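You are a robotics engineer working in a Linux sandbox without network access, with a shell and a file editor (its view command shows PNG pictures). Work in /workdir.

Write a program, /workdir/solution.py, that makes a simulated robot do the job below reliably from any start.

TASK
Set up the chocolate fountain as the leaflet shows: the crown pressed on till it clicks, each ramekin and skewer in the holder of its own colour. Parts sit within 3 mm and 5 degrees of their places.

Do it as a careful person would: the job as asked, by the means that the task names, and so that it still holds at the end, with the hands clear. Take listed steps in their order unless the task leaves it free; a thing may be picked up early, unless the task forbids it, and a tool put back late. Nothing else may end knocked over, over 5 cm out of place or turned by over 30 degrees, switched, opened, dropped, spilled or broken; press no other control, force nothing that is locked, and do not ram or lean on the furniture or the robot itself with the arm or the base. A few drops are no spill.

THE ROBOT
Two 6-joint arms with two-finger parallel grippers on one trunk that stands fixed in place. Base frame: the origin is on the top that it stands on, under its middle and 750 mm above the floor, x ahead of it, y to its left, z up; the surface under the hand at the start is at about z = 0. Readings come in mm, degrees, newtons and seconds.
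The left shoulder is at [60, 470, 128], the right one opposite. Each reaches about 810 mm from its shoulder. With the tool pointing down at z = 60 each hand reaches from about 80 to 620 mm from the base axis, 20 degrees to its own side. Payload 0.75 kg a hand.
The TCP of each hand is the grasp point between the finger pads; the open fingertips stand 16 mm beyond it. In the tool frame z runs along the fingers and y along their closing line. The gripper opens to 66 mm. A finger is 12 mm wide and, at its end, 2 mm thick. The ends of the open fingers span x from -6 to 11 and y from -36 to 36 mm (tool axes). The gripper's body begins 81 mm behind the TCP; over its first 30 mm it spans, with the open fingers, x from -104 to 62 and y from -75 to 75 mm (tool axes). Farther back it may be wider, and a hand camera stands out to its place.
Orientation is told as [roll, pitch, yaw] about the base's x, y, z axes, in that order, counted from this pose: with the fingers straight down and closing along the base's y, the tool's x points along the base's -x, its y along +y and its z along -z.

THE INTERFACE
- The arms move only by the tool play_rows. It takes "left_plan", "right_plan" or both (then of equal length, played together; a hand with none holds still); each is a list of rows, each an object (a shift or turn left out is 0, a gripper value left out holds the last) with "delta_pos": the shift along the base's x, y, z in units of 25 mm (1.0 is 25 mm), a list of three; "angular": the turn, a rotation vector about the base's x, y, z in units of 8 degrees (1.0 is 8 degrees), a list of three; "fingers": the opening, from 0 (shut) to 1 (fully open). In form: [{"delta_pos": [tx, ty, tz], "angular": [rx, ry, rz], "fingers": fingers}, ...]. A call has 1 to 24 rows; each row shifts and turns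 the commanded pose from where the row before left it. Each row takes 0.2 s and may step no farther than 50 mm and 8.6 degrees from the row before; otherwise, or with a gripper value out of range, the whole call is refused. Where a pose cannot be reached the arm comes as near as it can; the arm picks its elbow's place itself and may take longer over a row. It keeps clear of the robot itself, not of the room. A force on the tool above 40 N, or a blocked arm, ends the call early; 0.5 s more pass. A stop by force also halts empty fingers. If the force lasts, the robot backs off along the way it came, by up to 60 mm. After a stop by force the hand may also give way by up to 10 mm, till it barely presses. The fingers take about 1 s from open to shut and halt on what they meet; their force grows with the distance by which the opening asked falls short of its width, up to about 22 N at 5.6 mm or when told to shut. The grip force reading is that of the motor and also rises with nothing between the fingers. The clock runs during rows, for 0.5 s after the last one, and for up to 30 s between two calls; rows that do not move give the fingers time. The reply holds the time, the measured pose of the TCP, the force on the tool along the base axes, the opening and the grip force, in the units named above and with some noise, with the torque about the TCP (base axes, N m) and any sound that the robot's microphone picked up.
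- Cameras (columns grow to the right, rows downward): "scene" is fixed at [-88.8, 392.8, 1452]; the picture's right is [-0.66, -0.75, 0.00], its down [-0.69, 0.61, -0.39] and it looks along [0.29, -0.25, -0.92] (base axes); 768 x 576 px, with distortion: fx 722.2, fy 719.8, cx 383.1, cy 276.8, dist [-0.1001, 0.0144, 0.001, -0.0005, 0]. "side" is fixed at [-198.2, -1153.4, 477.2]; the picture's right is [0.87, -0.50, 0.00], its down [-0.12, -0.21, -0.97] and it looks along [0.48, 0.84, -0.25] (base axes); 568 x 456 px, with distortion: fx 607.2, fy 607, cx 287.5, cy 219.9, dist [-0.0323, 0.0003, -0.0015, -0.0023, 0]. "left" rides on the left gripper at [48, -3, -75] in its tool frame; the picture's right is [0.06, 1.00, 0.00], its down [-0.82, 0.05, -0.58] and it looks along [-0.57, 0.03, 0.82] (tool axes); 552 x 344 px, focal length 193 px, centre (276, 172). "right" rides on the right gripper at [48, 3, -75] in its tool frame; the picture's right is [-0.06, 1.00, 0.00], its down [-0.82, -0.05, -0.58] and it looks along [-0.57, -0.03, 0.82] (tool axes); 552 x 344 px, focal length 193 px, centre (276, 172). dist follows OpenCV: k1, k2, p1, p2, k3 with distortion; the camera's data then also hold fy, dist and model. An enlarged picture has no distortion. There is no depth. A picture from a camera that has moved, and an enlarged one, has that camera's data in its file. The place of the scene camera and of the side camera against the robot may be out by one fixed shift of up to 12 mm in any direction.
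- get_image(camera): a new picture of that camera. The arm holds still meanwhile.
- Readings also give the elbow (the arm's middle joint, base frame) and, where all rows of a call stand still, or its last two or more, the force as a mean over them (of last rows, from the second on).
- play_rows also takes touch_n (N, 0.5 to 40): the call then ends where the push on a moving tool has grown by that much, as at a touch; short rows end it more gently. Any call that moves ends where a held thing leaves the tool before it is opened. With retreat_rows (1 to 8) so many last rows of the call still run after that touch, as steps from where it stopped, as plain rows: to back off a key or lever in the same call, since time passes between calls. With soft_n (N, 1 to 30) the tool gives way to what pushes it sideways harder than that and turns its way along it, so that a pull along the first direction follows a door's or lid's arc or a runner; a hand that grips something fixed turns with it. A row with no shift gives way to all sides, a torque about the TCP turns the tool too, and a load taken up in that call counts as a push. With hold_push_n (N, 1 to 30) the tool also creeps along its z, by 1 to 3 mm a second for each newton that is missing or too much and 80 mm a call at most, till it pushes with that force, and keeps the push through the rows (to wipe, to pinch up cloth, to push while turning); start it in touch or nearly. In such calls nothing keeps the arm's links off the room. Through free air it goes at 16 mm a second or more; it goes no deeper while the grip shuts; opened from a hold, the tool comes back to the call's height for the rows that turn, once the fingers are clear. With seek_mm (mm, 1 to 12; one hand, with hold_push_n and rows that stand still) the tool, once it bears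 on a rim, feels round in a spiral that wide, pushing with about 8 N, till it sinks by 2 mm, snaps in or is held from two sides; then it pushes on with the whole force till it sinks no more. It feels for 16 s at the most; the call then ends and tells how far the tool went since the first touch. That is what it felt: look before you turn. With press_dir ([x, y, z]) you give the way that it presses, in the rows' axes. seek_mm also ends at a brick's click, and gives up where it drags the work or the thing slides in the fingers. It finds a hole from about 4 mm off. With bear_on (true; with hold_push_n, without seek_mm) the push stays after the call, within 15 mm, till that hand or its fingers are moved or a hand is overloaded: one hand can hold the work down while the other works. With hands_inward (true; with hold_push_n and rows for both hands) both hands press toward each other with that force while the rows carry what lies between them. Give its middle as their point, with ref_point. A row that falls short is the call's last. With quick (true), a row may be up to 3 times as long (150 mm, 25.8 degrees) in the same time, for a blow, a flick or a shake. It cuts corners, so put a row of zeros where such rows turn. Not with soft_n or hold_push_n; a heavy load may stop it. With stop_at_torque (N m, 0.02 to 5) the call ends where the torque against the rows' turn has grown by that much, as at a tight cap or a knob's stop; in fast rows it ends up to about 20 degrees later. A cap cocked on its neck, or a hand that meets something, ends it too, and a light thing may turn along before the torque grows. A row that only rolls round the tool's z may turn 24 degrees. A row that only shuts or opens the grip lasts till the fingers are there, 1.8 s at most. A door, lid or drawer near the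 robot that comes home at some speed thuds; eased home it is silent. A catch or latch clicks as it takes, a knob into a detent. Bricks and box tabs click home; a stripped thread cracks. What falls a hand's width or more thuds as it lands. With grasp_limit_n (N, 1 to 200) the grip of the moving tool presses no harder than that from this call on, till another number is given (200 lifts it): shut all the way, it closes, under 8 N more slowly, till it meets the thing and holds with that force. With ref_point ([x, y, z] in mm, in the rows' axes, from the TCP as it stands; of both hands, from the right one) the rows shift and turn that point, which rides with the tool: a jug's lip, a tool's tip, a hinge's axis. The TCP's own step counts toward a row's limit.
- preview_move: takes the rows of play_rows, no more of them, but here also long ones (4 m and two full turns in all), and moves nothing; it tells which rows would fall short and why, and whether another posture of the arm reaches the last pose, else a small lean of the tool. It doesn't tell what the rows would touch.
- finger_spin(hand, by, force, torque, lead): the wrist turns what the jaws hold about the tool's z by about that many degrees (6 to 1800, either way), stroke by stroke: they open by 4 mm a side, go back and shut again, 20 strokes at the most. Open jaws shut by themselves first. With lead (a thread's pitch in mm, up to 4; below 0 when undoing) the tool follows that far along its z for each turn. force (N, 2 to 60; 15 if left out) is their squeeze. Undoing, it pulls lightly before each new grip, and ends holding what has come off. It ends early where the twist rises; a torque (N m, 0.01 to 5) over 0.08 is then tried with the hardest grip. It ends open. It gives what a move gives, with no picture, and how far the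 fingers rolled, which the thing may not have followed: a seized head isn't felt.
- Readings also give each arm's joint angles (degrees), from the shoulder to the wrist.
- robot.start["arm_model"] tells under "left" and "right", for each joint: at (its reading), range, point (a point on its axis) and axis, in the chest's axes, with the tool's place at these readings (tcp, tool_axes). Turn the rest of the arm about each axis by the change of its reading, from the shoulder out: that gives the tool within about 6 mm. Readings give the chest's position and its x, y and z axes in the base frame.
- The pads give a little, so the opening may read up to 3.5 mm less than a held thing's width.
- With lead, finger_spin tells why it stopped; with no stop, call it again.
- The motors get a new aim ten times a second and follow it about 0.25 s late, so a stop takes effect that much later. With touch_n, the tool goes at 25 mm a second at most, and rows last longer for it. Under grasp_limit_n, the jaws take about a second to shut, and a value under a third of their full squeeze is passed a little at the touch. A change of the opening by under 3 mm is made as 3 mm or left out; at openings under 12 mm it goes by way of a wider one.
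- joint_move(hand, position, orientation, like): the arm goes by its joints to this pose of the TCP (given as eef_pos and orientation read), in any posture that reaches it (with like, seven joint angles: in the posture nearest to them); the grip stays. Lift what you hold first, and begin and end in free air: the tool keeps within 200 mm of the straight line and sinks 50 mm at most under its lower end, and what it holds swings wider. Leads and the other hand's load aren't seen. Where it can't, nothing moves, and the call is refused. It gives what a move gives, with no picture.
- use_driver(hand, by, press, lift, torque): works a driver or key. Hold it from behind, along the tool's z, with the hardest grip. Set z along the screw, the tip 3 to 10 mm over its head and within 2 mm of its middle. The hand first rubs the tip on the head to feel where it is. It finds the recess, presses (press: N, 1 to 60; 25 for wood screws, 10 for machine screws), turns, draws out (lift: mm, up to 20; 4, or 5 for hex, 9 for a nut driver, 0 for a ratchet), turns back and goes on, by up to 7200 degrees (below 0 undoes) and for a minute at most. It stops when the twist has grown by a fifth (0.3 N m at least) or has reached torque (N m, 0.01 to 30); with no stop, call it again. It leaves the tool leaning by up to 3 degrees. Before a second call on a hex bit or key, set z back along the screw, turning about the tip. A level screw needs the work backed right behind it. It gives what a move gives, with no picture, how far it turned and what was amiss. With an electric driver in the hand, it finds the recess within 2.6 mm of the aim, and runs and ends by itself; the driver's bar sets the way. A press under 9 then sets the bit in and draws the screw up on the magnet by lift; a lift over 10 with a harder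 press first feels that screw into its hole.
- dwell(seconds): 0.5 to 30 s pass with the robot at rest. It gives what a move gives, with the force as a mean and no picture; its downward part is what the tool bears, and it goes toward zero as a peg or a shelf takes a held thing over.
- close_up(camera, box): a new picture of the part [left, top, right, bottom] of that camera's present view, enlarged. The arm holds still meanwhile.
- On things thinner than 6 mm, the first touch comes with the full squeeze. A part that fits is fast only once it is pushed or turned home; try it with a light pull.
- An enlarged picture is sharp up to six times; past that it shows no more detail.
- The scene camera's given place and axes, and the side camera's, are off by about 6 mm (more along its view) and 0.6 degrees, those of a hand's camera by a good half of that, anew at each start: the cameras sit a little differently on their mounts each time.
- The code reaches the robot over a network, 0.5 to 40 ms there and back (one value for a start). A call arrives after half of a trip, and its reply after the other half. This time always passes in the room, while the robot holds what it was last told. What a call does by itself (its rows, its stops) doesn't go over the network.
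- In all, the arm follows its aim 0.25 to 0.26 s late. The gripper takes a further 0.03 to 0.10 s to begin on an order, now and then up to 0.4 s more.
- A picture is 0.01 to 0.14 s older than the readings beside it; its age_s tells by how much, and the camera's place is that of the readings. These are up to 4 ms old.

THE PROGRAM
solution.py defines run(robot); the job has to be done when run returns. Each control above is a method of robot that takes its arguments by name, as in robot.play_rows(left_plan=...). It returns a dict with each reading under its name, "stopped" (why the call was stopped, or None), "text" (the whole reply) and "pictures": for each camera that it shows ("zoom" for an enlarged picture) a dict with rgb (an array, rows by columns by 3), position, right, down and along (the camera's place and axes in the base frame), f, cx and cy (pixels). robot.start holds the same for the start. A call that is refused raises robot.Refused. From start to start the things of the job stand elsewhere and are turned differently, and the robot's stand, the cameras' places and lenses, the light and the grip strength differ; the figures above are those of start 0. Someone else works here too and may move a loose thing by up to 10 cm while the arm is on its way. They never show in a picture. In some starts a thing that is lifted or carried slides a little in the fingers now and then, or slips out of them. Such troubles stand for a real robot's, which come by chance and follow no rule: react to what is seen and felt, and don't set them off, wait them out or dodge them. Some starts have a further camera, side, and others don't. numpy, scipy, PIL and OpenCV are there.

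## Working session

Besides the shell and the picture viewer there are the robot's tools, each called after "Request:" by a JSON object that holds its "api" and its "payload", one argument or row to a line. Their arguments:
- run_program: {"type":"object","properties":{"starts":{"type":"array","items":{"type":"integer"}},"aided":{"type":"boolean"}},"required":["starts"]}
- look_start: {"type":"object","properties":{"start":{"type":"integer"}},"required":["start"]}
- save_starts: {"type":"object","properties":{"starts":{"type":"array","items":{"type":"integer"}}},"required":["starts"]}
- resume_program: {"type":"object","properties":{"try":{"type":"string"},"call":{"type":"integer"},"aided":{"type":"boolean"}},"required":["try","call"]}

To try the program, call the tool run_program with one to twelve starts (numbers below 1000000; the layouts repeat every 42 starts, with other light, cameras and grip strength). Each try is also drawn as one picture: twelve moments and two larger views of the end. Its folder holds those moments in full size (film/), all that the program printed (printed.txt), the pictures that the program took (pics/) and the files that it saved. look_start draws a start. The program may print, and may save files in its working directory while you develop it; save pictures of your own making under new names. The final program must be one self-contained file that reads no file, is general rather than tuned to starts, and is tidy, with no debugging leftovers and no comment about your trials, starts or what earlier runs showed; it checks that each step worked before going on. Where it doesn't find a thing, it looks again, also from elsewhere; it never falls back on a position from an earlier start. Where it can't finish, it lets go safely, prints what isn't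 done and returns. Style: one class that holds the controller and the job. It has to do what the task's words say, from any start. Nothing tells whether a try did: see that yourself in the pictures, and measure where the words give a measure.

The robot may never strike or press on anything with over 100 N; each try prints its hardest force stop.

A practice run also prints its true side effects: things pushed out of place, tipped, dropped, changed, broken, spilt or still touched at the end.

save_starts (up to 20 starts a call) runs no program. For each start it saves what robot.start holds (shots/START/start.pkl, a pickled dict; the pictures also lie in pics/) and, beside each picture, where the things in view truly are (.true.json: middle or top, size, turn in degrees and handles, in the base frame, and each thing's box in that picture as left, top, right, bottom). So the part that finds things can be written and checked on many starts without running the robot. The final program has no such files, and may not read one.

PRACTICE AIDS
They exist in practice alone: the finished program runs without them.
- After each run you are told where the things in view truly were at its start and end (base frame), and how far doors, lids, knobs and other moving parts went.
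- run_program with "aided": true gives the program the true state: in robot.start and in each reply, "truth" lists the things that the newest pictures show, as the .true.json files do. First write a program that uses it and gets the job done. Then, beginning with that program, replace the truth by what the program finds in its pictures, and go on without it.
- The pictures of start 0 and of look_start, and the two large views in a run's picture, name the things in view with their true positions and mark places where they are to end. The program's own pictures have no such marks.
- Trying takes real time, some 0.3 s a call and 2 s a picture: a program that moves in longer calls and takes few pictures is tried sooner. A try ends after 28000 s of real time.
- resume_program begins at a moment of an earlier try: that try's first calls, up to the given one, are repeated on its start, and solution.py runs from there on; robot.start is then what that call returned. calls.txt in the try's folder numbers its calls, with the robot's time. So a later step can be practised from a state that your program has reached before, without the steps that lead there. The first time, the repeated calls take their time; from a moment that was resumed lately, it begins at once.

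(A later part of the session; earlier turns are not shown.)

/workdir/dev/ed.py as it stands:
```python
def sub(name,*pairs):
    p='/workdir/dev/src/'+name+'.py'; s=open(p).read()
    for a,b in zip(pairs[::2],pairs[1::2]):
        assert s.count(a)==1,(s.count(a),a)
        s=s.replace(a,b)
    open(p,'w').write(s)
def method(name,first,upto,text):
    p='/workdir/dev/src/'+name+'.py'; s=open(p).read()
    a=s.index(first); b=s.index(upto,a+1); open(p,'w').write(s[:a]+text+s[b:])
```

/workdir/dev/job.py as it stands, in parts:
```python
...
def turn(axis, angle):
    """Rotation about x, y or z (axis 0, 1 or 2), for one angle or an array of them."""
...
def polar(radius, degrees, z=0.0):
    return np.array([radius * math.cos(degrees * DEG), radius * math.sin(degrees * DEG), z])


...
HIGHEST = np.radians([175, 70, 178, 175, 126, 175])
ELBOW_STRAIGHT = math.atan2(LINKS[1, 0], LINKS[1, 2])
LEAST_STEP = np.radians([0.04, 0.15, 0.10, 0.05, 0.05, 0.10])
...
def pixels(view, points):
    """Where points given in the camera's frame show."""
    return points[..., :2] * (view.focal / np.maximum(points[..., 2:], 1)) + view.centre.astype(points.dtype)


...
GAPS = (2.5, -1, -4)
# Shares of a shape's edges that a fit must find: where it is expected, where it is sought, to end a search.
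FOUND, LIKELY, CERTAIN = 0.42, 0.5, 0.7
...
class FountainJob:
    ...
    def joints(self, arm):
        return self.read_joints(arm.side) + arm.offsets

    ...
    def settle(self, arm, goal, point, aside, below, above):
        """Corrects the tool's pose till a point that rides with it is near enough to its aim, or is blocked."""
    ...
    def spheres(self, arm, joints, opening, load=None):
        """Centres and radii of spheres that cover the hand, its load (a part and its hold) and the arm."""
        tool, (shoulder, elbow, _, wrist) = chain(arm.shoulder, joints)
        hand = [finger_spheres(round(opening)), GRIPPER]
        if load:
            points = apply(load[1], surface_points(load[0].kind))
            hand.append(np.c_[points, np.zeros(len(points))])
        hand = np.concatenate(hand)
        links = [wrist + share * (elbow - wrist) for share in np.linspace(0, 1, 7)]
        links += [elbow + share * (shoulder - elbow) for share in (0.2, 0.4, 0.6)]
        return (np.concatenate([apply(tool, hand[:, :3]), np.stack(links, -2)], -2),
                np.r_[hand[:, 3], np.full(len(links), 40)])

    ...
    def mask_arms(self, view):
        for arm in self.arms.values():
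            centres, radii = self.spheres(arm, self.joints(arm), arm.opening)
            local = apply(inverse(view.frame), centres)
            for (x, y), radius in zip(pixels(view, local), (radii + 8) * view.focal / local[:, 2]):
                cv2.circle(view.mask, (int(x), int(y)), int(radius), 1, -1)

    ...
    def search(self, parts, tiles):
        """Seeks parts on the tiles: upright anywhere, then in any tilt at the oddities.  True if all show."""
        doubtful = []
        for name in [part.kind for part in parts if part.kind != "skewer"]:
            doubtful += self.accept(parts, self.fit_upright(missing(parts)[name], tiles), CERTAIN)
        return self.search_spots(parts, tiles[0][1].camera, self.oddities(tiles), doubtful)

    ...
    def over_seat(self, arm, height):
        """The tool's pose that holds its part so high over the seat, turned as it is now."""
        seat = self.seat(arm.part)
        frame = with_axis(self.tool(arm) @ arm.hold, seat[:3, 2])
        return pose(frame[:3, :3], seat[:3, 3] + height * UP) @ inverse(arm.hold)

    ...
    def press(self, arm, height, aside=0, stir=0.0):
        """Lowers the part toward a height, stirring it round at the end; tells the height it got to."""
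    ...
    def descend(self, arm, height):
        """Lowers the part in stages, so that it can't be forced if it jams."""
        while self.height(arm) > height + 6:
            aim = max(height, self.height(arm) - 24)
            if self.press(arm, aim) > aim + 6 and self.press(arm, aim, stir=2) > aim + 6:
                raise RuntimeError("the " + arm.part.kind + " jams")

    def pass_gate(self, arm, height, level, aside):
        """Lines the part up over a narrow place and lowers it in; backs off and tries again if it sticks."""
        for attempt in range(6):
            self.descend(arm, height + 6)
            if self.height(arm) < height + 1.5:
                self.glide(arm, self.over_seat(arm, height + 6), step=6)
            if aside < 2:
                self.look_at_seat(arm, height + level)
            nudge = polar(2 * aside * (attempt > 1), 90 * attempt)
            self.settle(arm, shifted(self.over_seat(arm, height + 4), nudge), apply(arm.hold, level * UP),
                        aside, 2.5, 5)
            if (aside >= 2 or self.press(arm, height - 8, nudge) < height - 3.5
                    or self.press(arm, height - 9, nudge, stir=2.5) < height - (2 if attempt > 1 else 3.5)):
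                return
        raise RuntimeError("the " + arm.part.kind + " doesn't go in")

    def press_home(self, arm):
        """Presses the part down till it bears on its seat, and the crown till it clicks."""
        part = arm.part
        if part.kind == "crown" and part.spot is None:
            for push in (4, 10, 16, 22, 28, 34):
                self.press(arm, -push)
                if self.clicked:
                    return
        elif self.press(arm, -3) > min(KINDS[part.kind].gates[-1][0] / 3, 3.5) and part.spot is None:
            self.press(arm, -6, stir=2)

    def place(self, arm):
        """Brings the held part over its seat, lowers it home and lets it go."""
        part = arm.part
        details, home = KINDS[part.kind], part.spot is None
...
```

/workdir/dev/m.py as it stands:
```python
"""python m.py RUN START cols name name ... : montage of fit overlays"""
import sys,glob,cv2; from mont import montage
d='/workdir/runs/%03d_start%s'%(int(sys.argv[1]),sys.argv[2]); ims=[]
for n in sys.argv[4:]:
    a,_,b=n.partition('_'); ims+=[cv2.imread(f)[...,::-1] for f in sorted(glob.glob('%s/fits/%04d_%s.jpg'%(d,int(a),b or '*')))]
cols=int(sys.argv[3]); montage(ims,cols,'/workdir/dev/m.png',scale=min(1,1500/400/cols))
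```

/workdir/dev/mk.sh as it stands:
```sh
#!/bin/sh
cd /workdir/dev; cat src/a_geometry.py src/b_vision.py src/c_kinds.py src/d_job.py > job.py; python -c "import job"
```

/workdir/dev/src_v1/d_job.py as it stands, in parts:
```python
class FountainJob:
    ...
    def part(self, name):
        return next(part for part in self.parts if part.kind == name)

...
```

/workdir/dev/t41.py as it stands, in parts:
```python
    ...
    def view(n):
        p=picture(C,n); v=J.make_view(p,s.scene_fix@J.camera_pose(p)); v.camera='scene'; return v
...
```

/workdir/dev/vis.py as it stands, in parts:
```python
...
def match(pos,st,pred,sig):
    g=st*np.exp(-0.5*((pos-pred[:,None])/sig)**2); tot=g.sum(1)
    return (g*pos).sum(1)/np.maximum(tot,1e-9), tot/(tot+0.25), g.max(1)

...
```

View /workdir/dev/m.png

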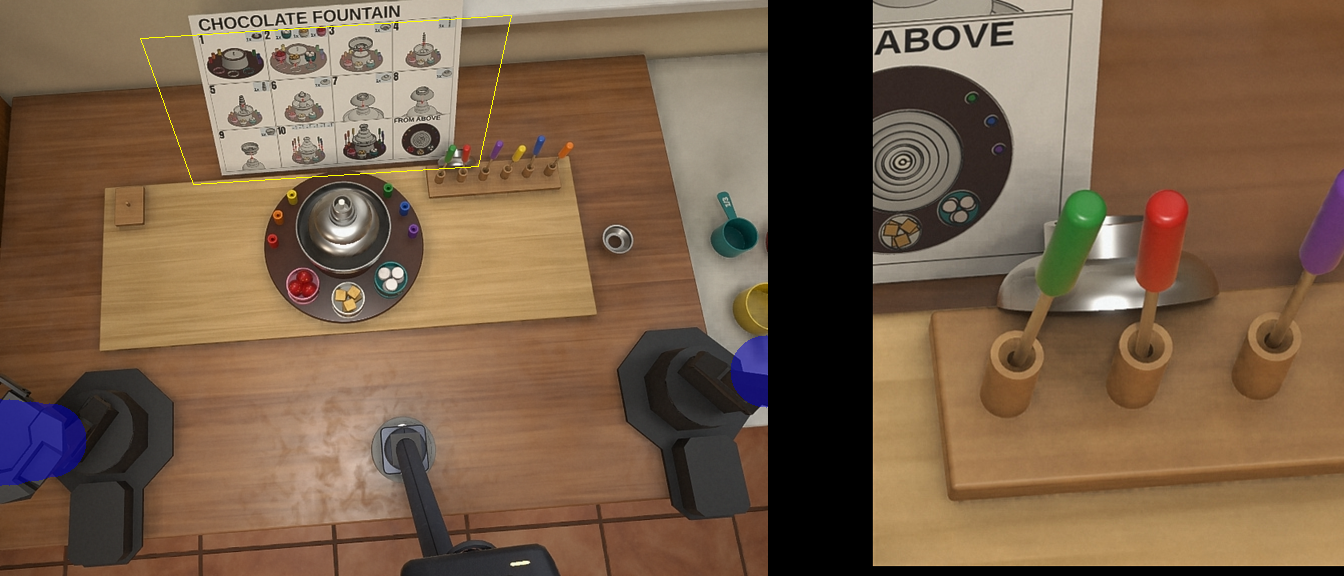

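```bash
cd /workdir/dev; awk '/INSTALL large/{f=1} /INSTALL medium/{f=0} f' ../runs/026_start80/log.txt | grep -av 'swing' | cut -c1-150 | awk 'NR<=34 || $1>400' | head -70
```

```text
 292 INSTALL large tier [334.1 470.7  11.9] t0.1 439s
 293   travel left [ 50. -15.  85.   0. 100.   0.] err [ 2.6 -4.   3.5]
 295   plan ('left', 20, 2.4) 0.4s
 296   travel left [ -1. -22. 144.   0.  39.  -1.] err [-2.4 -0.1  2.1]
 297    fit look_at left large tier 0.74 n305 [333.4 469.9  12.4] t0.0 moved [-0.8 -0.8  0.5] 0.1deg
 301   settle 1 [-0.2 -0.2  0.2]
 302   grip 0 -> 47.8
 304    fit look_in_hand left large tier 0.79 n246 [332.9 467.8  41.4] t0.2 moved [ 0.1 -2.   0.6] 0.2deg
 305   travel left [-55.  15.  65.   2.  80.  -3.] err [ 5.1 -1.4 -3.7]
 306    fit look_in_hand left large tier 0.82 n255 [359.7  66.  225.9] t0.2 moved [ 0.  -0.1 -0.1] 0.1deg
 306    locate align tower score 0.00 n 0 [0. 0. 0.] [0. 0. 0.] sd 
 307    locate review_base plate score 0.83 n 508 [ 0.1 -0.1  0. ] [0.   0.   0.02] sd [0.08 0.07 0.1 ]
 309   settle 1 [ 1.5  0.  -2. ]
 310   push to 65 h 63.7 off [ 0.8 -0.2] F [11.0, -13.9, 3.6]
 311    fit look_in_hand left large tier 0.81 n235 [355.2  67.3 184.3] t0.3 moved [-0.   0.1  0.1] 0.1deg
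 311    locate align tower score 0.73 n 83 [ 1.5 -0.8 -0.3] [ 0.06 -0.01 -0.  ] sd [0.28 0.29 0.32]
 312   settle 1 [-0.1  0.1  1.3]
 313   push to 44 h 46.5 off [ 0.  -0.4] F [3.8, -6.5, 4.5]
 314   push to 33 h 32.5 off [-0.9  0.5] F [1.1, -1.7, 4.3]
 315    fit look_in_hand left large tier 0.74 n172 [354.   68.1 153.2] t0.1 moved [-0. -0.  0.] 0.0deg
 315    locate align tower score 0.60 n 145 [ 1.1 -1.  -0.2] [-0.11 -0.12  0.  ] sd [0.17 0.17 0.2 ]
 317   settle 2 [-0.1 -0.1  0.9]
 318   push to 19 h 28.3 off [ 1.1 -2.3] F [2.3, -4.1, 14.4]
 319   stir to 18 h 27.7 off [ 0.6 -1.9] F [6.9, -10.4, 7.8]
 321    fit look_in_hand left large tier 0.75 n168 [352.7  68.9 154.2] t4.6 moved [-0.6  0.7  0.4] 4.7deg
 321    locate align tower score 0.59 n 142 [-0.1 -0.4  0.1] [-0.13 -0.2   0.  ] sd [0.17 0.17 0.21]
 324   settle 3 [-0.6  0.1 -2.3]
 325   push to 19 h 28.5 off [ 1.5 -2.3] F [2.3, -3.5, 12.6]
 326   stir to 18 h 28.0 off [ 0.5 -1.9] F [5.9, -7.5, 5.4]
 328    fit look_in_hand left large tier 0.74 n164 [353.7  67.5 155.5] t2.4 moved [-0.3  0.4  0. ] 2.6deg
 328    locate align tower score 0.58 n 143 [ 0.  -0.3  0.2] [-0.14 -0.18 -0.  ] sd [0.18 0.18 0.18]
 331   settle 3 [-0.1 -0.   1.1]
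 332   push to 19 h 28.3 off [ 0.4 -2.1] F [2.2, -2.6, 14.2]
 333   stir to 18 h 28.1 off [ 0.1 -2.2] F [6.0, -9.1, 6.8]
 401   settle 1 [0.2 0.3 1. ]
 402   push to 19 h 28.1 off [-0.4 -0.1] F [-0.8, 2.9, 11.5]
 403   stir to 18 h 27.8 off [-0.8 -0.8] F [7.5, -4.1, 4.7]
 403 TROUBLE RuntimeError("the large tier doesn't go in") < install place pass_gate
 404   grip 0 -> 47.8
 407   travel left [-81.  41.  73.  61.  29. -76.] err [-2.7 -0.6  1.5]
 408    fit look_in_hand left large tier 0.77 n151 [ 249.5 -166.4   43.4] t3.3 moved [-0.5  0.6 -0.3] 3.8deg
 410   push to 4 h 6.4 off [-1.2  0. ] F [0.0, 0.6, 2.8]
 411   push to -3 h 0.8 off [-2. -1.] F [-1.5, -2.1, 4.1]
 415    fit look_at left large tier 0.78 n227 [ 248.  -161.6   10.4] t0.2 moved [ 1.5  0.1 -2. ] 0.7deg
 417   travel left [ 50. -15.  85.   0. 100.   0.] err [ 5.6 -5.   4.4]
 418    locate review_base plate score 0.86 n 600 [ 0.9 -1.1  0. ] [ 0.   -0.   -0.02] sd [0.08 0.07 0.1 ]
 421 INSTALL large tier [ 248.  -161.6   10.4] t0.2 745s
 423   plan ('left', 30, 3.0) 0.5s
 425   travel left [-74.  44.  55.   1.  51.  -2.] err [4.8 0.4 2.5]
 426    fit look_at left large tier 0.78 n305 [ 248.9 -161.4   11.1] t0.2 moved [0.8 0.2 0.7] 0.2deg
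 430   settle 1 [ 0.7  0.5 -0.2]
 431   grip 0 -> 47.8
 433    fit look_in_hand left large tier 0.84 n205 [ 249.4 -161.8   37.3] t0.3 moved [-1.2 -0.1  1. ] 0.2deg
 434   travel left [-64.  18.  63.  26.  85. -62.] err [-0.9 -2.9  0.1]
 435    fit look_in_hand left large tier 0.81 n218 [352.6  64.8 229.6] t0.5 moved [-0.1 -0.  -0. ] 0.0deg
 435    locate align tower score 0.00 n 0 [0. 0. 0.] [0. 0. 0.] sd 
 436    locate review_base plate score 0.78 n 279 [ 0.9 -1.3  0. ] [-0.    0.   -0.04] sd [0.11 0.11 0.1 ]
 438   push to 93 h 93.0 off [-0.1 -0.3] F [8.3, -17.8, 5.7]
 438   settle 0 [-0.1 -0.4  2. ]
 439   push to 69 h 69.4 off [-0.3 -0.7] F [7.8, -15.2, 4.1]
 440   push to 58 h 57.5 off [-0.2  0.4] F [7.3, -15.0, 3.2]
 441    fit look_in_hand left large tier 0.77 n180 [354.2  66.6 178.5] t0.3 moved [ 0.  0. -0.] 0.0deg
 441    locate align tower score 0.73 n 76 [ 1.  -1.6 -1.5] [ 0.09  0.01 -0.  ] sd [0.47 0.15 0.28]
 442   settle 1 [ 0.3 -0.1  3.5]
 443   push to 44 h 45.0 off [0.5 0.8] F [-0.7, -0.2, 3.5]
 444   push to 33 h 33.9 off [-0.2  0.7] F [-0.2, -0.8, 4.4]
 445    fit look_in_hand left large tier 0.72 n154 [353.8  66.8 154.7] t0.2 moved [-0.1 -0.   0.1] 0.1deg
 445    locate align tower score 0.61 n 167 [ 1.  -0.4  1. ] [ 0.02 -0.14 -0.  ] sd [0.25 0.14 0.1 ]
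 446   settle 1 [0.2 0.2 2.4]
 447   push to 19 h 19.7 off [-0.8  0.9] F [0.1, -0.3, 3.1]
```

```bash
cd /workdir/dev; cat > gates.py <<'EOF'
import sys,glob,re,collections
st=collections.defaultdict(list)
for d in sorted(sum((glob.glob('/workdir/runs/%03d_start*'%int(r)) for r in sys.argv[1:]),[])):
    try: L=open(d+'/log.txt',errors='ignore').read().splitlines()
    except Exception: continue
    kind=None; cnt=collections.Counter()
    def flush():
        if kind and seen: st[kind].append((sum(cnt.values()),dict(cnt),d.split('/')[-1]))
    seen=False
    for l in L:
        m=re.match(r'\s*\d+ INSTALL ([a-z ]+?) (\[|None)',l)
        if m: flush(); kind=m.group(1); cnt=collections.Counter(); seen=False
        if ' push to' in l: seen=True
        m=re.search(r'stir to (-?\d+)',l)
        if m: cnt[int(m.group(1))]+=1
    flush()
for k,v in st.items():
    print(k,len(v),sorted(collections.Counter(x[0] for x in v).items()),dict(sum((collections.Counter(x[1]) for x in v),collections.Counter())))
EOF
python gates.py 22 23 24 26; for r in 22 23 24 26; do grep -ah TROUBLE ../runs/0${r}_*/log.txt; done | sed 's/^ *[0-9]* TROUBLE RuntimeError//; s/row [0-9]*//; s/the commanded.*one//' | cut -c1-130 | sort | uniq -c | sort -rn
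```

```text
ramekin 78 [(0, 69), (1, 7), (6, 2)] {-3: 19}
basin 24 [(0, 24)] {}
auger 27 [(0, 18), (1, 5), (2, 2), (6, 2)] {5: 20, -6: 1}
tower 24 [(0, 18), (1, 6)] {3: 6}
large tier 28 [(0, 15), (1, 4), (2, 3), (3, 1), (5, 1), (6, 4)] {18: 42}
medium tier 24 [(0, 18), (1, 5), (2, 1)] {15: 6, -6: 1}
small tier 23 [(0, 18), (1, 4), (5, 1)] {13: 9}
crown 23 [(0, 11), (1, 12)] {0: 12}
skewer 140 [(0, 138), (1, 2)] {21: 2}
     10 ('the small tier is not where it was') < install fetch close_in aim_at
     10 ("the other hand can't take the skewer") < install hand_over
      6 ('the arm was stopped: stopped in  (right hand): the held thing left the tool; ') < install place approach travel
      5 ('the arm was stopped: stopped in  (left hand): the held thing left the tool; ') < install fetch lift glide
      5 ("the skewer can't be held out") < install hand_over
      4 ('the ramekin is not where it was') < install fetch close_in aim_at
      4 ("the large tier doesn't go in") < install place pass_gate
      3 ('no room for the fingers at the skewer') < install hand_over close_in aim_at
      3 ('no room for the fingers at the skewer') < install fetch close_in aim_at
      3 ("the arm was stopped: it can't reach there") < install fetch close_in glide
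      2 ('the arm was stopped: stopped in  (right hand): the held thing left the tool; ') < install fetch lift glide
      2 ('the arm was stopped: stopped in  (left hand): the held thing left the tool; ') < install place approach travel
      2 ('no grip suits the small tier') < install fetch
      2 ("the skewer's tip doesn't show") < install place sight_tip
      2 ("the ramekin doesn't go in") < install place pass_gate
      2 ("the auger doesn't go in") < install place pass_gate
      1 ('the skewer sticks') < install fetch lift
      1 ('the medium tier is not where it was') < install fetch close_in aim_at
      1 ('the crown is not where it was') < install fetch close_in aim_at
      1 ('the arm was stopped: stopped in  (left hand): the force on the tool passed its limit at 40 N (the readings are from after the st
      1 ('the arm did not arrive') < travel
      1 ("the small tier can't be found") < install find_again
      1 ("the ramekin can't be found") < install find_again
      1 ("the fingers don't get round the skewer") < install hand_over close_in
```

```bash
cd /workdir/dev; sed -n '121,200p' harness.py; for r in 22 23 24 26; do grep -al "doesn't go in" ../runs/0${r}_*/log.txt; done; grep -a "doesn't go in" ../runs/02[2346]_*/log.txt | cut -c9-100
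```

```text
def inject(rates,seed):
    """Practice only: lets each part go once, somewhere along its carry, to exercise the recovery."""
    rng=np.random.default_rng(seed); old=J.FountainJob.travel
    def travel(s,arm,goal):
        p=arm.part
        if p and not hasattr(p,'tested'):
            p.tested=True
            if rng.random()<rates.get(p.kind,rates.get('*',0)):
                arm.shoulder=arm.home; path=s.route(arm,s.joints(arm),goal); path=path[:max(1,int(np.ceil(len(path)*rng.random()**.7)))]
                if (np.sign(path[:,4])==np.sign(s.joints(arm)[4])).all():
                    s.follow(arm,path); log('DROP',p.kind,fmt(s.tool(arm)@arm.hold))
                    s.set_fingers(arm,min(66,arm.opening+8)); s.robot.dwell(seconds=1)
                    raise RuntimeError('let go for the test')
        return old(s,arm,goal)
    J.FountainJob.travel=travel
def run(robot,body=None):
    global LOG
    if os.path.exists('/workdir/dev/drops.txt'):
        start=int(''.join(c for c in os.getcwd().split('start')[-1] if c.isdigit()) or 0); rates=eval(open('/workdir/dev/drops.txt').read()).get(start)
        if rates: inject(rates,start)
    LOG=open('log.txt','w'); os.makedirs('fits',exist_ok=True); tap=Tap(robot); tap.__dict__['f']=open('calls.pkl','wb'); pickle.dump(robot.start,tap.f)
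    try:
        (body or J.run)(tap)
    except Exception: log(traceback.format_exc()); print(traceback.format_exc()[-400:])
    import resource; log('END %.0fs cpu %.0fs mem %dMB'%(time.time()-T0,time.process_time(),resource.getrusage(resource.RUSAGE_SELF).ru_maxrss/1024))
../runs/022_start24/log.txt
../runs/022_start26/log.txt
../runs/022_start28/log.txt
../runs/023_start30/log.txt
../runs/026_start80/log.txt
022_start24/log.txt: 296 TROUBLE RuntimeError("the large tier doesn't go in") < install plac
022_start26/log.txt: 231 TROUBLE RuntimeError("the auger doesn't go in") < install place pas
022_start26/log.txt: 349 TROUBLE RuntimeError("the large tier doesn't go in") < install plac
022_start28/log.txt: 229 TROUBLE RuntimeError("the auger doesn't go in") < install place pas
023_start30/log.txt: 260 TROUBLE RuntimeError("the ramekin doesn't go in") < install place p
023_start30/log.txt: 299 TROUBLE RuntimeError("the ramekin doesn't go in") < install place p
026_start80/log.txt: 355 TROUBLE RuntimeError("the large tier doesn't go in") < install plac
026_start80/log.txt: 403 TROUBLE RuntimeError("the large tier doesn't go in") < install plac
```

```bash
cd /workdir/dev; awk '$1>=334 && $1<=403' ../runs/026_start80/log.txt | grep -av 'swing\|locate' | cut -c1-120 | sed 's/fit look_in_hand left large tier//' | head -48; python m.py 26 80 4 315 321
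```

```text
 335     0.74 n155 [353.   67.6 153.6] t1.9 moved [-0.2  0.3  0. ] 2.2deg
 340   settle 5 [-0.4 -0.1 -1.8]
 341   push to 19 h 29.0 off [ 1.1 -3.5] F [1.2, -3.1, 11.9]
 342   stir to 18 h 28.5 off [ 0.6 -2.9] F [5.6, -8.0, 5.2]
 344     0.74 n156 [354.2  68.5 155. ] t3.5 moved [-0.4  0.6 -0.2] 3.7deg
 345   settle 1 [-0.4  0.1  2.8]
 346   push to 19 h 29.1 off [ 2.8 -2.2] F [1.1, -1.2, 13.2]
 347   stir to 18 h 28.6 off [ 1.7 -2.5] F [5.1, -8.2, 5.3]
 348     0.77 n140 [355.6  65.8 149.1] t1.9 moved [-0.3  0.4 -0.2] 3.2deg
 353   settle 5 [-0.3  0.3 -0.5]
 354   push to 19 h 27.0 off [ 1.5 -0.9] F [-0.1, -1.2, 9.8]
 355   stir to 18 h 26.6 off [ 1.  -1.3] F [6.1, -7.9, 4.2]
 355 TROUBLE RuntimeError("the large tier doesn't go in") < install place pass_gate
 356   grip 0 -> 47.8
 357 INSTALL large tier [354.3  66.1 147.9] t1.1 599s
 358     0.86 n190 [355.5  64.9 228.5] t1.1 moved [-0.2  0.3 -0.1] 2.2deg
 359   travel left [-41.  14.  73. -34.  75.  64.] err [ 3.  -0.8  2.3]
 360     0.75 n205 [361.1  62.5 232.8] t0.6 moved [ 0.   0.  -0.1] 0.0deg
 363   push to 93 h 92.0 off [1.3 1.1] F [12.4, -9.7, 4.1]
 363   settle 0 [1.3 1.1 1. ]
 364   push to 68 h 69.3 off [-0.5  1.2] F [0.7, -0.3, 3.9]
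 365   push to 58 h 59.8 off [-1. -0.] F [-0.1, 0.2, 3.8]
 366     0.76 n179 [354.5  66.2 180.3] t0.4 moved [-0. -0. -0.] 0.0deg
 368   settle 2 [-1.  -0.7  1.1]
 369   push to 44 h 44.3 off [-0.5  0. ] F [0.9, -1.2, 4.8]
 370   push to 33 h 33.3 off [-0.2  1. ] F [1.0, -1.0, 3.3]
 371     0.78 n143 [355.3  67.5 154. ] t0.2 moved [ 0.   0.1 -0. ] 0.2deg
 373   settle 2 [ 0.3 -0.1  4.4]
 374   push to 19 h 28.6 off [-0.4 -0.7] F [0.3, 2.5, 13.6]
 375   stir to 18 h 28.5 off [-0.4 -0.7] F [5.8, -4.0, 5.4]
 376     0.73 n137 [355.6  66.5 148.8] t1.1 moved [ 0.   0.4 -0.1] 2.2deg
 378   settle 2 [-0.1 -0.2 -0.6]
 379   push to 19 h 28.8 off [ 0.3 -0.7] F [2.0, 0.7, 14.1]
 380   stir to 18 h 28.8 off [ 0.3 -0.8] F [8.7, -5.4, 7.1]
 381     0.75 n135 [355.8  66.7 149.1] t1.4 moved [ 0.   0.5 -0.1] 2.6deg
 384   settle 3 [ 0.1 -0.2 -0.7]
 385   push to 19 h 28.2 off [-1.8 -1.1] F [2.7, -0.2, 14.6]
 386   stir to 18 h 27.9 off [-1.5 -0.4] F [8.0, -4.7, 6.3]
 388     0.73 n137 [355.1  68.1 151.8] t2.6 moved [ 0.1  0.5 -0. ] 2.7deg
 392   settle 4 [ 0.6  0.2 -0.6]
 393   push to 19 h 28.8 off [-0.2 -2.7] F [2.3, 1.1, 14.0]
 394   stir to 18 h 28.8 off [-1.2 -3.3] F [5.6, -2.5, 5.4]
 395     0.75 n129 [354.4  64.5 149.3] t2.4 moved [ 0.1  0.7 -0.1] 3.6deg
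 396   settle 1 [ 0.2  0.1 -1.4]
 397   push to 19 h 28.2 off [ 0.8 -1.4] F [1.7, 1.7, 12.4]
 398   stir to 18 h 27.7 off [-0.  -1.8] F [5.6, -3.7, 4.5]
 400     0.67 n130 [355.   69.  152.6] t4.6 moved [ 0.1  0.9 -0.1] 4.8deg
 401   settle 1 [0.2 0.3 1. ]
```

View /workdir/dev/m.png

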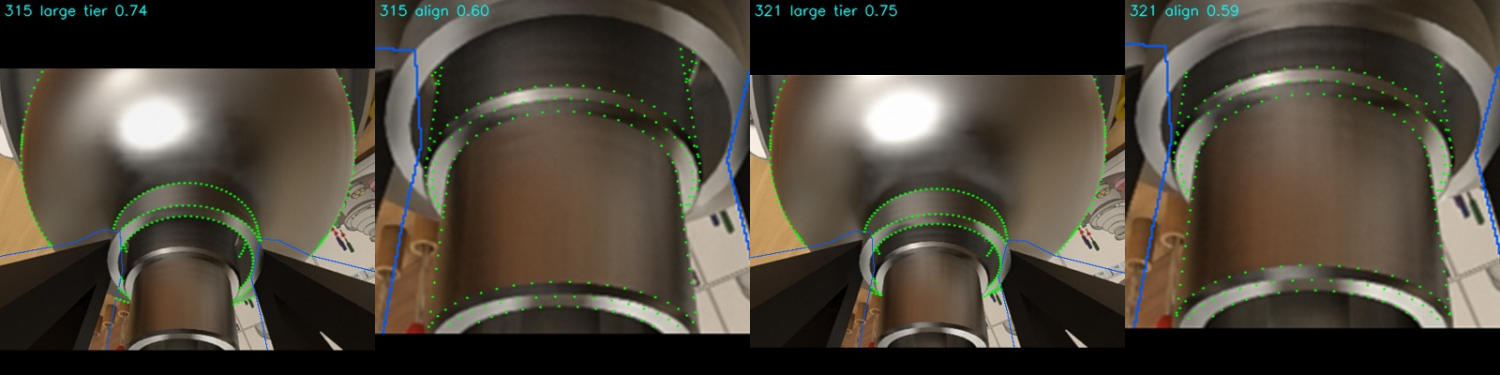

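```bash
cd /workdir/dev; cat > gates2.py <<'EOF'
import sys,glob,re,numpy as np
f=lambda s: np.array([float(x) for x in s.split()])
for d in sorted(sum((glob.glob('/workdir/runs/%03d_start*'%int(r)) for r in sys.argv[2:]),[])):
    try: L=open(d+'/log.txt',errors='ignore').read().splitlines()
    except Exception: continue
    kind=None; row=[]
    def flush():
        if row: print(d[-11:],kind,q,' | '.join(row[:4]))
    for i,l in enumerate(L):
        m=re.match(r'\s*\d+ INSTALL ([a-z ]+?) (\[|None)',l)
        if m: flush(); kind=m.group(1); row=[]; pend=False
        if kind is None or not re.search(sys.argv[1],kind): continue
        m=re.search(r'travel (left|right) \[(.*?)\]',l)
        if m and not row: q=f(m.group(2)).astype(int); a=np.radians(q[0]); R=np.array([[np.cos(a),np.sin(a)],[-np.sin(a),np.cos(a)]])
        m=re.search(r'push to (-?\d+) h (\S+) off \[(.*?)\]',l)
        if m and int(m.group(1)) in {'large tier':(19,),'medium tier':(16,),'small tier':(14,),'crown':(1,),'auger':(6,),'tower':(4,)}[kind]:
            ok=float(m.group(2))<int(m.group(1))+4.5; row.append(('OK ' if ok else 'no ')+str((R@f(m.group(3))).round(1))); pend=not ok
        m=re.search(r'stir to (-?\d+) h (\S+)',l)
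        if m and row and float(m.group(2))<int(m.group(1))+5.5: row[-1]+=' stirred'; pend=False
        m=re.search(r'look_in_hand.*moved \[(.*?)\] (\S+)deg',l)
        if m and pend: row[-1]+=' sw%s %s'%(m.group(2),(R@f(m.group(1))[:2]).round(1)); pend=False
    flush()
EOF
python gates2.py 'large' 22 23 24 26; python gates2.py 'auger' 22 23 24 26 | grep ' no '
```

```text
022_start23 large tier [-53  28  46   2  82  -4] no [1.6 0.3] sw3.7 [-0.8 -0.2] | no [ 2.  -0.1] stirred
022_start24 large tier [-55  20  56  -2  89   5] no [2.1 0.5] sw2.1 [-0.4  0.1] | no [1.7 0.8] sw1.7 [-0.3  0.1] | no [ 1.8 -0.9] sw1.7 [-0.3 -0. ] | no [ 1.8 -0.4] sw2.7 [-0.4  0. ]
022_start24 large tier [-64  18  62  21  84 -53] OK [ 1.5 -0.6]
022_start25 large tier [-53  13  67  -2  80   6] no [ 2.5 -0.3] sw3.3 [-0.7  0. ] | no [ 3.7 -0.1] sw2.9 [-0.6  0.1] | no [ 2.  -0.7] sw2.4 [-0.4  0.1] | no [ 4.2 -0.6] sw3.5 [-0.7  0. ]
022_start26 large tier [-57  24  51   8  87 -24] no [2.2 0.5] sw2.5 [-0.5 -0.2] | no [0.9 0. ] sw3.5 [-0.6 -0.2] | no [ 0.1 -1.3] sw1.2 [-0.2 -0.1] | no [ 2.2 -0.3] sw1.2 [-0.2 -0.1]
022_start26 large tier [-46  20  60 -22  79  47] no [ 2.1 -0.9] sw2.2 [-0.3  0.3] | no [ 1.8 -1.7] sw1.2 [-0.1  0.1] | no [ 1.  -1.7] stirred
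022_start28 large tier [-56  22  52   4  97 -26] OK [-0.5 -0.4]
022_start29 large tier [-56  13  68   2  80  -5] no [2.6 0.5] stirred
023_start30 large tier [-55  14  66   2  80  -5] OK [-0.4 -0.8]
023_start31 large tier [-50  19  59   0  83  -1] OK [0.1 0.1]
023_start32 large tier [-56  13  67   2  80  -6] no [ 3.1 -0. ] sw1.9 [-0.4  0. ] | no [2.1 0.5] stirred
023_start33 large tier [-55  14  66   2  80  -5] OK [-1.8  0.4]
023_start34 large tier [-58  11  70   0  84   2] OK [ 0.1 -0.3]
023_start35 large tier [-53  26  49   2  80  -4] no [ 4.6 -0.5] stirred
024_start36 large tier [-54  13  67  -2  80   6] OK [0.  0.4]
024_start37 large tier [-51  17  62   0  82  -1] OK [ 1.4 -0.1]
024_start38 large tier [-55  15  65   1  80  -4] no [2.3 0.5] sw1.9 [-0.4 -0.1] | no [ 2.6 -0.3] stirred
024_start39 large tier [-55  14  67   2  80  -5] OK [-0.6  0.8]
024_start41 large tier [-53  27  47   1  81  -3] OK [-1.  -0.5]
024_start50 large tier [-55  13  67   1  80  -4] no [ 2.3 -0.7] stirred
026_start64 large tier [-54  14  67   1  80  -4] OK [ 0.9 -1.4]
026_start72 large tier [-55  14  66   1  80  -5] no [ 3.4 -0.2] stirred
026_start74 large tier [-55  13  67   1  80  -5] OK [0.6 1. ]
026_start77 large tier [-53  27  48   2  81  -4] OK [-0.6  0.5]
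026_start80 large tier [-55  15  65   2  80  -3] no [ 2.5 -0.4] sw4.7 [-0.9 -0.1] | no [ 2.7 -0.1] sw2.6 [-0.5 -0. ] | no [ 1.9 -0.9] sw2.2 [-0.4  0. ] | no [ 3.5 -1.1] sw3.7 [-0.7  0. ]
026_start80 large tier [-41  14  73 -34  75  64] no [ 0.2 -0.8] sw2.2 [-0.3  0.3] | no [ 0.7 -0.3] sw2.6 [-0.3  0.4] | no [-0.6 -2. ] sw2.7 [-0.3  0.4] | no [ 1.6 -2.2] sw3.6 [-0.4  0.6]
026_start80 large tier [-64  18  63  26  85 -62] OK [-1.2 -0.3]
026_start83 large tier [-53  27  47   1  81  -3] OK [-0.4  1. ]
022_start24 auger [-56  15  66   1  78  -2] no [4.  0.3] stirred
022_start25 auger [-54  12  70   0  77   0] no [5.8 0.2] stirred
022_start26 auger [-54  21  56   0  82   1] no [2.9 0.9] sw1.6 [-1.5  0.2] | no [1.4 0.1] sw1.4 [-1.2  0.2] | no [ 1.4 -1.3] sw1.4 [-1.3  0.1] | no [ 4.1 -0.7] sw1.7 [-1.6  0. ]
022_start28 auger [-54  12  71  -2  77   5] no [3.  0.3] sw1.7 [-1.6 -0.1] | no [4.  0.3] sw2.8 [-2.7  0.1] | no [ 2.4 -1.6] sw1.6 [-1.4 -0. ] | no [ 7.2 -1.4] sw2.4 [-1.7  0.2]
023_start32 auger [-54  13  69  -2  78   5] no [0.9 0.1] stirred
023_start35 auger [-53  25  51   0  77  -1] no [1.2 0.1] sw1.5 [-1.7  0.1] | no [ 1.4 -0.8] stirred
024_start36 auger [-55  12  70  -1  77   4] no [-0.6  0.8] stirred
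026_start80 auger [-54  15  67   2  78  -4] no [2.8 0.8] sw2.3 [-1.6 -0.3] | no [3.  1.2] sw2.3 [-2.1 -0.2] | OK [-1.  -1.2]
```

```bash
cd /workdir/dev; cat > /tmp/e1.py <<'EOF'
from ed import *
sub('c_kinds', '''# Shares of a shape's edges''', '''# Aims for the tries at a narrow place, in mm away from the shoulder and across.  They favour the near
# side, since the wrist drives a part outward once that catches on a rim.
NUDGES = np.array([(-1, 0, 0), (-2, 0, 0), (-1.5, 1.5, 0), (-1.5, -1.5, 0), (-3, 0, 0), (1, 0, 0)])
# Shares of a shape's edges''')
sub('d_job', '''        for attempt in range(6):
            self.descend(arm, height + 6)
''', '''        for attempt, nudge in enumerate(NUDGES @ turn(2, self.joints(arm)[0]).T):
            self.descend(arm, height + 6)
''', '''            nudge = polar(2 * aside * (attempt > 1), 90 * attempt)
''', '', '''            self.press(arm, -6, stir=2)
''', '''            self.press(arm, -6, stir=2)
        if part.kind in ("basin", "tower") and part.spot is None:
            # These two are centred, or their play would add up in all that they carry.
            self.settle(arm, self.over_seat(arm, 1.3), arm.hold[:3, 3], 0.4, 1, 1)
''', '''            for (x, y), radius in zip(pixels(view, local), (radii + 8) * view.focal / local[:, 2]):
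''', '''            radii = radii + np.where(radii < LINK_RADIUS, 8, 32)
            for (x, y), radius in zip(pixels(view, local), radii * view.focal / local[:, 2]):
''', 'np.full(len(links), 40)', 'np.full(len(links), LINK_RADIUS)')
sub('a_geometry', '''ELBOW_STRAIGHT = ''', '''LINK_RADIUS = 40
ELBOW_STRAIGHT = ''')
EOF
PYTHONPATH=. python /tmp/e1.py; ./mk.sh; grep -n "LINK_RADIUS" job.py; for r in 22 23 24 26; do echo $r $(grep -ah "TROUBLE.*hand_over" ../runs/0${r}_*/log.txt | wc -l); done
```

```text
106:LINK_RADIUS = 40
868:                np.r_[hand[:, 3], np.full(len(links), LINK_RADIUS)])
1027:            radii = radii + np.where(radii < LINK_RADIUS, 8, 32)
22 13
23 0
24 6
26 0
```

Request:
{"api": "run_program", "payload": {
  "starts": [66,68,70,75,78,81]
}}

```text
start 66: the program ran to its end; ended at 829 s after 630 calls; force stops 0; side effects: none; picture: runs/027_start66/film.png
truly, at the start (base frame, mm): fountain base middle [341.0, 63.0, 54.0], turned -90.0 degrees; fountain basin middle [398.0, 301.0, 32.0], turned -90.0 degrees; auger middle [438.0, 436.0, 95.0], turned -90.0 degrees; fountain tower middle [356.0, -137.0, 77.0], turned -90.0 degrees; large tier middle [247.0, 489.0, 25.0], turned 65.0 degrees; medium tier middle [247.0, 274.0, 25.0], turned -90.0 degrees; small tier middle [405.0, -392.0, 12.0], turned -90.0 degrees; strawberry ramekin middle [235.0, -143.0, 34.0], turned -167.0 degrees; sponge ramekin middle [197.0, -234.0, 34.0], turned 87.0 degrees; marshmallow ramekin middle [231.0, -324.0, 34.0], turned 44.0 degrees; dipping skewer middle [450.0, -150.0, 88.0], turned -90.0 degrees; dipping skewer middle [449.0, -309.0, 88.0], turned -89.0 degrees; dipping skewer middle [449.0, -231.0, 88.0], turned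 -89.0 degrees; dipping skewer middle [450.0, -115.0, 88.0], turned -90.0 degrees; dipping skewer middle [453.0, -269.0, 88.0], turned -89.0 degrees; dipping skewer middle [451.0, -193.0, 88.0], turned -90.0 degrees
truly, at the end (base frame, mm): fountain base middle [341.0, 63.0, 54.0], turned -90.0 degrees; fountain basin middle [342.0, 63.0, 98.0], turned -118.0 degrees; auger middle [342.0, 63.0, 153.0], turned -142.0 degrees; fountain tower middle [342.0, 64.0, 147.0], turned -91.0 degrees; large tier middle [343.0, 63.0, 136.0], turned -34.0 degrees; medium tier middle [343.0, 64.0, 165.0], turned -100.0 degrees; small tier middle [342.0, 63.0, 191.0], turned -131.0 degrees; strawberry ramekin middle [266.0, 136.0, 46.0], turned -156.0 degrees; sponge ramekin middle [236.0, 63.0, 46.0], turned 78.0 degrees; marshmallow ramekin middle [267.0, -10.0, 46.0], turned 64.0 degrees; dipping skewer middle [348.0, 180.0, 88.0], turned 22.0 degrees; dipping skewer middle [392.0, 175.0, 88.0], turned 29.0 degrees; dipping skewer middle [424.0, 149.0, 88.0], turned 42.0 degrees; dipping skewer middle [429.0, -21.0, 88.0], turned -80.0 degrees; dipping skewer middle [392.0, -47.0, 88.0], turned -30.0 degrees; dipping skewer middle [353.0, -54.0, 88.0], turned -90.0 degrees
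The fountain is set up.

start 68: the program ran to its end; ended at 884 s after 653 calls; force stops 0; side effects: none; picture: runs/027_start68/film.png
truly, at the start (base frame, mm): fountain base middle [367.0, 40.0, 54.0], turned -93.0 degrees; fountain basin middle [437.0, 274.0, 32.0], turned -93.0 degrees; auger middle [485.0, 407.0, 95.0], turned -93.0 degrees; fountain tower middle [389.0, -144.0, 77.0], turned 9.0 degrees; large tier middle [253.0, 405.0, 27.0], turned -176.0 degrees; medium tier middle [285.0, 257.0, 25.0], turned -93.0 degrees; small tier middle [366.0, -248.0, 24.0], turned -93.0 degrees; strawberry ramekin middle [279.0, -151.0, 34.0], turned -93.0 degrees; sponge ramekin middle [251.0, -280.0, 34.0], turned 4.0 degrees; marshmallow ramekin middle [275.0, -420.0, 27.0], turned 0.0 degrees; dipping skewer middle [464.0, -179.0, 88.0], turned -93.0 degrees; dipping skewer middle [454.0, -337.0, 88.0], turned -93.0 degrees; dipping skewer middle [458.0, -260.0, 88.0], turned -93.0 degrees; dipping skewer middle [466.0, -144.0, 88.0], turned -93.0 degrees; dipping skewer middle [460.0, -297.0, 88.0], turned -93.0 degrees; dipping skewer middle [462.0, -222.0, 88.0], turned -93.0 degrees
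truly, at the end (base frame, mm): fountain base middle [367.0, 41.0, 54.0], turned -93.0 degrees; fountain basin middle [366.0, 41.0, 98.0], turned -115.0 degrees; auger middle [367.0, 40.0, 153.0], turned -144.0 degrees; fountain tower middle [366.0, 41.0, 147.0], turned 12.0 degrees; large tier middle [365.0, 40.0, 136.0], turned 170.0 degrees; medium tier middle [365.0, 41.0, 165.0], turned -107.0 degrees; small tier middle [366.0, 41.0, 191.0], turned -108.0 degrees; strawberry ramekin middle [295.0, 118.0, 46.0], turned -95.0 degrees; sponge ramekin middle [262.0, 47.0, 46.0], turned 1.0 degrees; marshmallow ramekin middle [287.0, -28.0, 46.0], turned -177.0 degrees; dipping skewer middle [379.0, 161.0, 88.0], turned 25.0 degrees; dipping skewer middle [425.0, 148.0, 88.0], turned 18.0 degrees; dipping skewer middle [456.0, 121.0, 88.0], turned 37.0 degrees; dipping skewer middle [452.0, -47.0, 88.0], turned -124.0 degrees; dipping skewer middle [412.0, -72.0, 88.0], turned -74.0 degrees; dipping skewer middle [368.0, -81.0, 88.0], turned -104.0 degrees
The fountain is set up.

start 70: the program ran to its end; ended at 1169 s after 914 calls; force stops 0; side effects: none; picture: runs/027_start70/film.png
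truly, at the start (base frame, mm): fountain base middle [347.0, 71.0, 54.0], turned -90.0 degrees; fountain basin middle [406.0, 308.0, 32.0], turned -90.0 degrees; auger middle [447.0, 443.0, 95.0], turned -90.0 degrees; fountain tower middle [338.0, -136.0, 77.0], turned 93.0 degrees; large tier middle [246.0, 495.0, 25.0], turned -136.0 degrees; medium tier middle [216.0, 327.0, 25.0], turned -106.0 degrees; small tier middle [360.0, -217.0, 24.0], turned -90.0 degrees; strawberry ramekin middle [268.0, -124.0, 34.0], turned -90.0 degrees; sponge ramekin middle [273.0, -258.0, 34.0], turned 133.0 degrees; marshmallow ramekin middle [266.0, -396.0, 27.0], turned 9.0 degrees; dipping skewer middle [455.0, -144.0, 88.0], turned -90.0 degrees; dipping skewer middle [452.0, -302.0, 88.0], turned -90.0 degrees; dipping skewer middle [452.0, -224.0, 88.0], turned -90.0 degrees; dipping skewer middle [455.0, -108.0, 88.0], turned -90.0 degrees; dipping skewer middle [456.0, -262.0, 88.0], turned -90.0 degrees; dipping skewer middle [455.0, -186.0, 88.0], turned -90.0 degrees
truly, at the end (base frame, mm): fountain base middle [347.0, 71.0, 54.0], turned -90.0 degrees; fountain basin middle [346.0, 71.0, 98.0], turned -109.0 degrees; auger middle [347.0, 71.0, 153.0], turned -138.0 degrees; fountain tower middle [346.0, 71.0, 147.0], turned 110.0 degrees; large tier middle [346.0, 71.0, 136.0], turned 118.0 degrees; medium tier middle [346.0, 72.0, 165.0], turned -138.0 degrees; small tier middle [347.0, 71.0, 191.0], turned -41.0 degrees; strawberry ramekin middle [271.0, 145.0, 46.0], turned -81.0 degrees; sponge ramekin middle [242.0, 71.0, 46.0], turned 64.0 degrees; marshmallow ramekin middle [271.0, -2.0, 46.0], turned 140.0 degrees; dipping skewer middle [358.0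, 189.0, 88.0], turned 3.0 degrees; dipping skewer middle [382.0, 177.0, 30.0], turned 42.0 degrees; dipping skewer middle [436.0, 152.0, 88.0], turned 45.0 degrees; dipping skewer middle [432.0, -14.0, 88.0], turned -121.0 degrees; dipping skewer middle [400.0, -39.0, 88.0], turned -71.0 degrees; dipping skewer middle [357.0, -45.0, 88.0], turned -90.0 degrees
Not in place: skewer - the skewer can't be found

start 75: the program ran to its end; ended at 833 s after 636 calls; force stops 0; side effects: none; picture: runs/027_start75/film.png
truly, at the start (base frame, mm): fountain base middle [347.0, 71.0, 54.0], turned -90.0 degrees; fountain basin middle [406.0, 308.0, 32.0], turned -90.0 degrees; auger middle [447.0, 443.0, 95.0], turned -90.0 degrees; fountain tower middle [380.0, -118.0, 77.0], turned 85.0 degrees; large tier middle [261.0, 485.0, 27.0], turned -57.0 degrees; medium tier middle [244.0, 331.0, 25.0], turned -6.0 degrees; small tier middle [338.0, -241.0, 24.0], turned -31.0 degrees; strawberry ramekin middle [239.0, -124.0, 34.0], turned -23.0 degrees; sponge ramekin middle [175.0, -320.0, 28.0], turned -160.0 degrees; marshmallow ramekin middle [207.0, -208.0, 34.0], turned 15.0 degrees; dipping skewer middle [455.0, -144.0, 88.0], turned -90.0 degrees; dipping skewer middle [452.0, -302.0, 88.0], turned -90.0 degrees; dipping skewer middle [452.0, -224.0, 88.0], turned -90.0 degrees; dipping skewer middle [455.0, -108.0, 88.0], turned -90.0 degrees; dipping skewer middle [456.0, -262.0, 88.0], turned -90.0 degrees; dipping skewer middle [455.0, -186.0, 88.0], turned -90.0 degrees
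truly, at the end (base frame, mm): fountain base middle [347.0, 71.0, 54.0], turned -90.0 degrees; fountain basin middle [348.0, 70.0, 98.0], turned -110.0 degrees; auger middle [347.0, 71.0, 153.0], turned -136.0 degrees; fountain tower middle [349.0, 71.0, 147.0], turned 93.0 degrees; large tier middle [349.0, 70.0, 136.0], turned -108.0 degrees; medium tier middle [349.0, 70.0, 165.0], turned -17.0 degrees; small tier middle [348.0, 71.0, 191.0], turned -43.0 degrees; strawberry ramekin middle [271.0, 144.0, 46.0], turned -15.0 degrees; sponge ramekin middle [242.0, 72.0, 46.0], turned 58.0 degrees; marshmallow ramekin middle [271.0, -2.0, 46.0], turned 24.0 degrees; dipping skewer middle [353.0, 192.0, 88.0], turned 24.0 degrees; dipping skewer middle [396.0, 182.0, 88.0], turned 27.0 degrees; dipping skewer middle [432.0, 157.0, 88.0], turned 41.0 degrees; dipping skewer middle [436.0, -12.0, 88.0], turned -121.0 degrees; dipping skewer middle [396.0, -41.0, 88.0], turned -70.0 degrees; dipping skewer middle [355.0, -50.0, 88.0], turned -101.0 degrees
The fountain is set up.

start 78: the program ran to its end; ended at 850 s after 633 calls; force stops 0; side effects: none; picture: runs/027_start78/film.png
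truly, at the start (base frame, mm): fountain base middle [347.0, 71.0, 54.0], turned -90.0 degrees; fountain basin middle [406.0, 308.0, 32.0], turned -90.0 degrees; auger middle [447.0, 443.0, 95.0], turned -90.0 degrees; fountain tower middle [360.0, -129.0, 77.0], turned -90.0 degrees; large tier middle [228.0, 434.0, 27.0], turned 130.0 degrees; medium tier middle [202.0, 279.0, 25.0], turned 105.0 degrees; small tier middle [308.0, -381.0, 18.0], turned 63.0 degrees; strawberry ramekin middle [158.0, -124.0, 27.0], turned 30.0 degrees; sponge ramekin middle [203.0, -231.0, 34.0], turned -85.0 degrees; marshmallow ramekin middle [206.0, -335.0, 34.0], turned 15.0 degrees; dipping skewer middle [455.0, -144.0, 88.0], turned -90.0 degrees; dipping skewer middle [452.0, -302.0, 88.0], turned -90.0 degrees; dipping skewer middle [452.0, -224.0, 88.0], turned -90.0 degrees; dipping skewer middle [455.0, -108.0, 88.0], turned -90.0 degrees; dipping skewer middle [456.0, -262.0, 88.0], turned -90.0 degrees; dipping skewer middle [455.0, -186.0, 88.0], turned -90.0 degrees
truly, at the end (base frame, mm): fountain base middle [347.0, 71.0, 54.0], turned -90.0 degrees; fountain basin middle [348.0, 70.0, 98.0], turned -109.0 degrees; auger middle [348.0, 71.0, 153.0], turned -138.0 degrees; fountain tower middle [349.0, 69.0, 147.0], turned -83.0 degrees; large tier middle [349.0, 69.0, 136.0], turned -143.0 degrees; medium tier middle [349.0, 69.0, 165.0], turned 117.0 degrees; small tier middle [349.0, 69.0, 191.0], turned -167.0 degrees; strawberry ramekin middle [272.0, 145.0, 46.0], turned -142.0 degrees; sponge ramekin middle [242.0, 70.0, 46.0], turned -96.0 degrees; marshmallow ramekin middle [271.0, -2.0, 46.0], turned 54.0 degrees; dipping skewer middle [352.0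, 190.0, 88.0], turned 29.0 degrees; dipping skewer middle [397.0, 182.0, 88.0], turned 27.0 degrees; dipping skewer middle [432.0, 156.0, 88.0], turned 40.0 degrees; dipping skewer middle [436.0, -11.0, 88.0], turned -122.0 degrees; dipping skewer middle [398.0, -35.0, 88.0], turned -70.0 degrees; dipping skewer middle [353.0, -48.0, 88.0], turned -91.0 degrees
The fountain is set up.

start 81: the program ran to its end; ended at 887 s after 657 calls; force stops 0; side effects: none; picture: runs/027_start81/film.png
truly, at the start (base frame, mm): fountain base middle [347.0, 71.0, 54.0], turned -90.0 degrees; fountain basin middle [406.0, 308.0, 32.0], turned -90.0 degrees; auger middle [447.0, 443.0, 95.0], turned -90.0 degrees; fountain tower middle [370.0, -110.0, 77.0], turned 167.0 degrees; large tier middle [231.0, 467.0, 25.0], turned 49.0 degrees; medium tier middle [191.0, 280.0, 24.0], turned -179.0 degrees; small tier middle [360.0, -217.0, 24.0], turned -90.0 degrees; strawberry ramekin middle [177.0, -243.0, 28.0], turned 33.0 degrees; sponge ramekin middle [250.0, -150.0, 34.0], turned 52.0 degrees; marshmallow ramekin middle [246.0, -388.0, 27.0], turned 0.0 degrees; dipping skewer middle [455.0, -144.0, 88.0], turned -90.0 degrees; dipping skewer middle [452.0, -302.0, 88.0], turned -90.0 degrees; dipping skewer middle [452.0, -224.0, 88.0], turned -90.0 degrees; dipping skewer middle [455.0, -108.0, 88.0], turned -90.0 degrees; dipping skewer middle [456.0, -262.0, 88.0], turned -90.0 degrees; dipping skewer middle [455.0, -186.0, 88.0], turned -90.0 degrees
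truly, at the end (base frame, mm): fountain base middle [347.0, 71.0, 54.0], turned -90.0 degrees; fountain basin middle [347.0, 72.0, 98.0], turned -119.0 degrees; auger middle [347.0, 72.0, 153.0], turned -139.0 degrees; fountain tower middle [347.0, 72.0, 147.0], turned 167.0 degrees; large tier middle [347.0, 72.0, 136.0], turned -140.0 degrees; medium tier middle [347.0, 72.0, 165.0], turned -137.0 degrees; small tier middle [347.0, 72.0, 191.0], turned 23.0 degrees; strawberry ramekin middle [272.0, 145.0, 46.0], turned -121.0 degrees; sponge ramekin middle [243.0, 72.0, 46.0], turned 60.0 degrees; marshmallow ramekin middle [272.0, -1.0, 46.0], turned -132.0 degrees; dipping skewer middle [357.0, 188.0, 88.0], turned 30.0 degrees; dipping skewer middle [398.0, 187.0, 88.0], turned -32.0 degrees; dipping skewer middle [436.0, 156.0, 88.0], turned 41.0 degrees; dipping skewer middle [432.0, -14.0, 88.0], turned -121.0 degrees; dipping skewer middle [395.0, -38.0, 88.0], turned -70.0 degrees; dipping skewer middle [354.0, -49.0, 88.0], turned -104.0 degrees
The fountain is set up.
```

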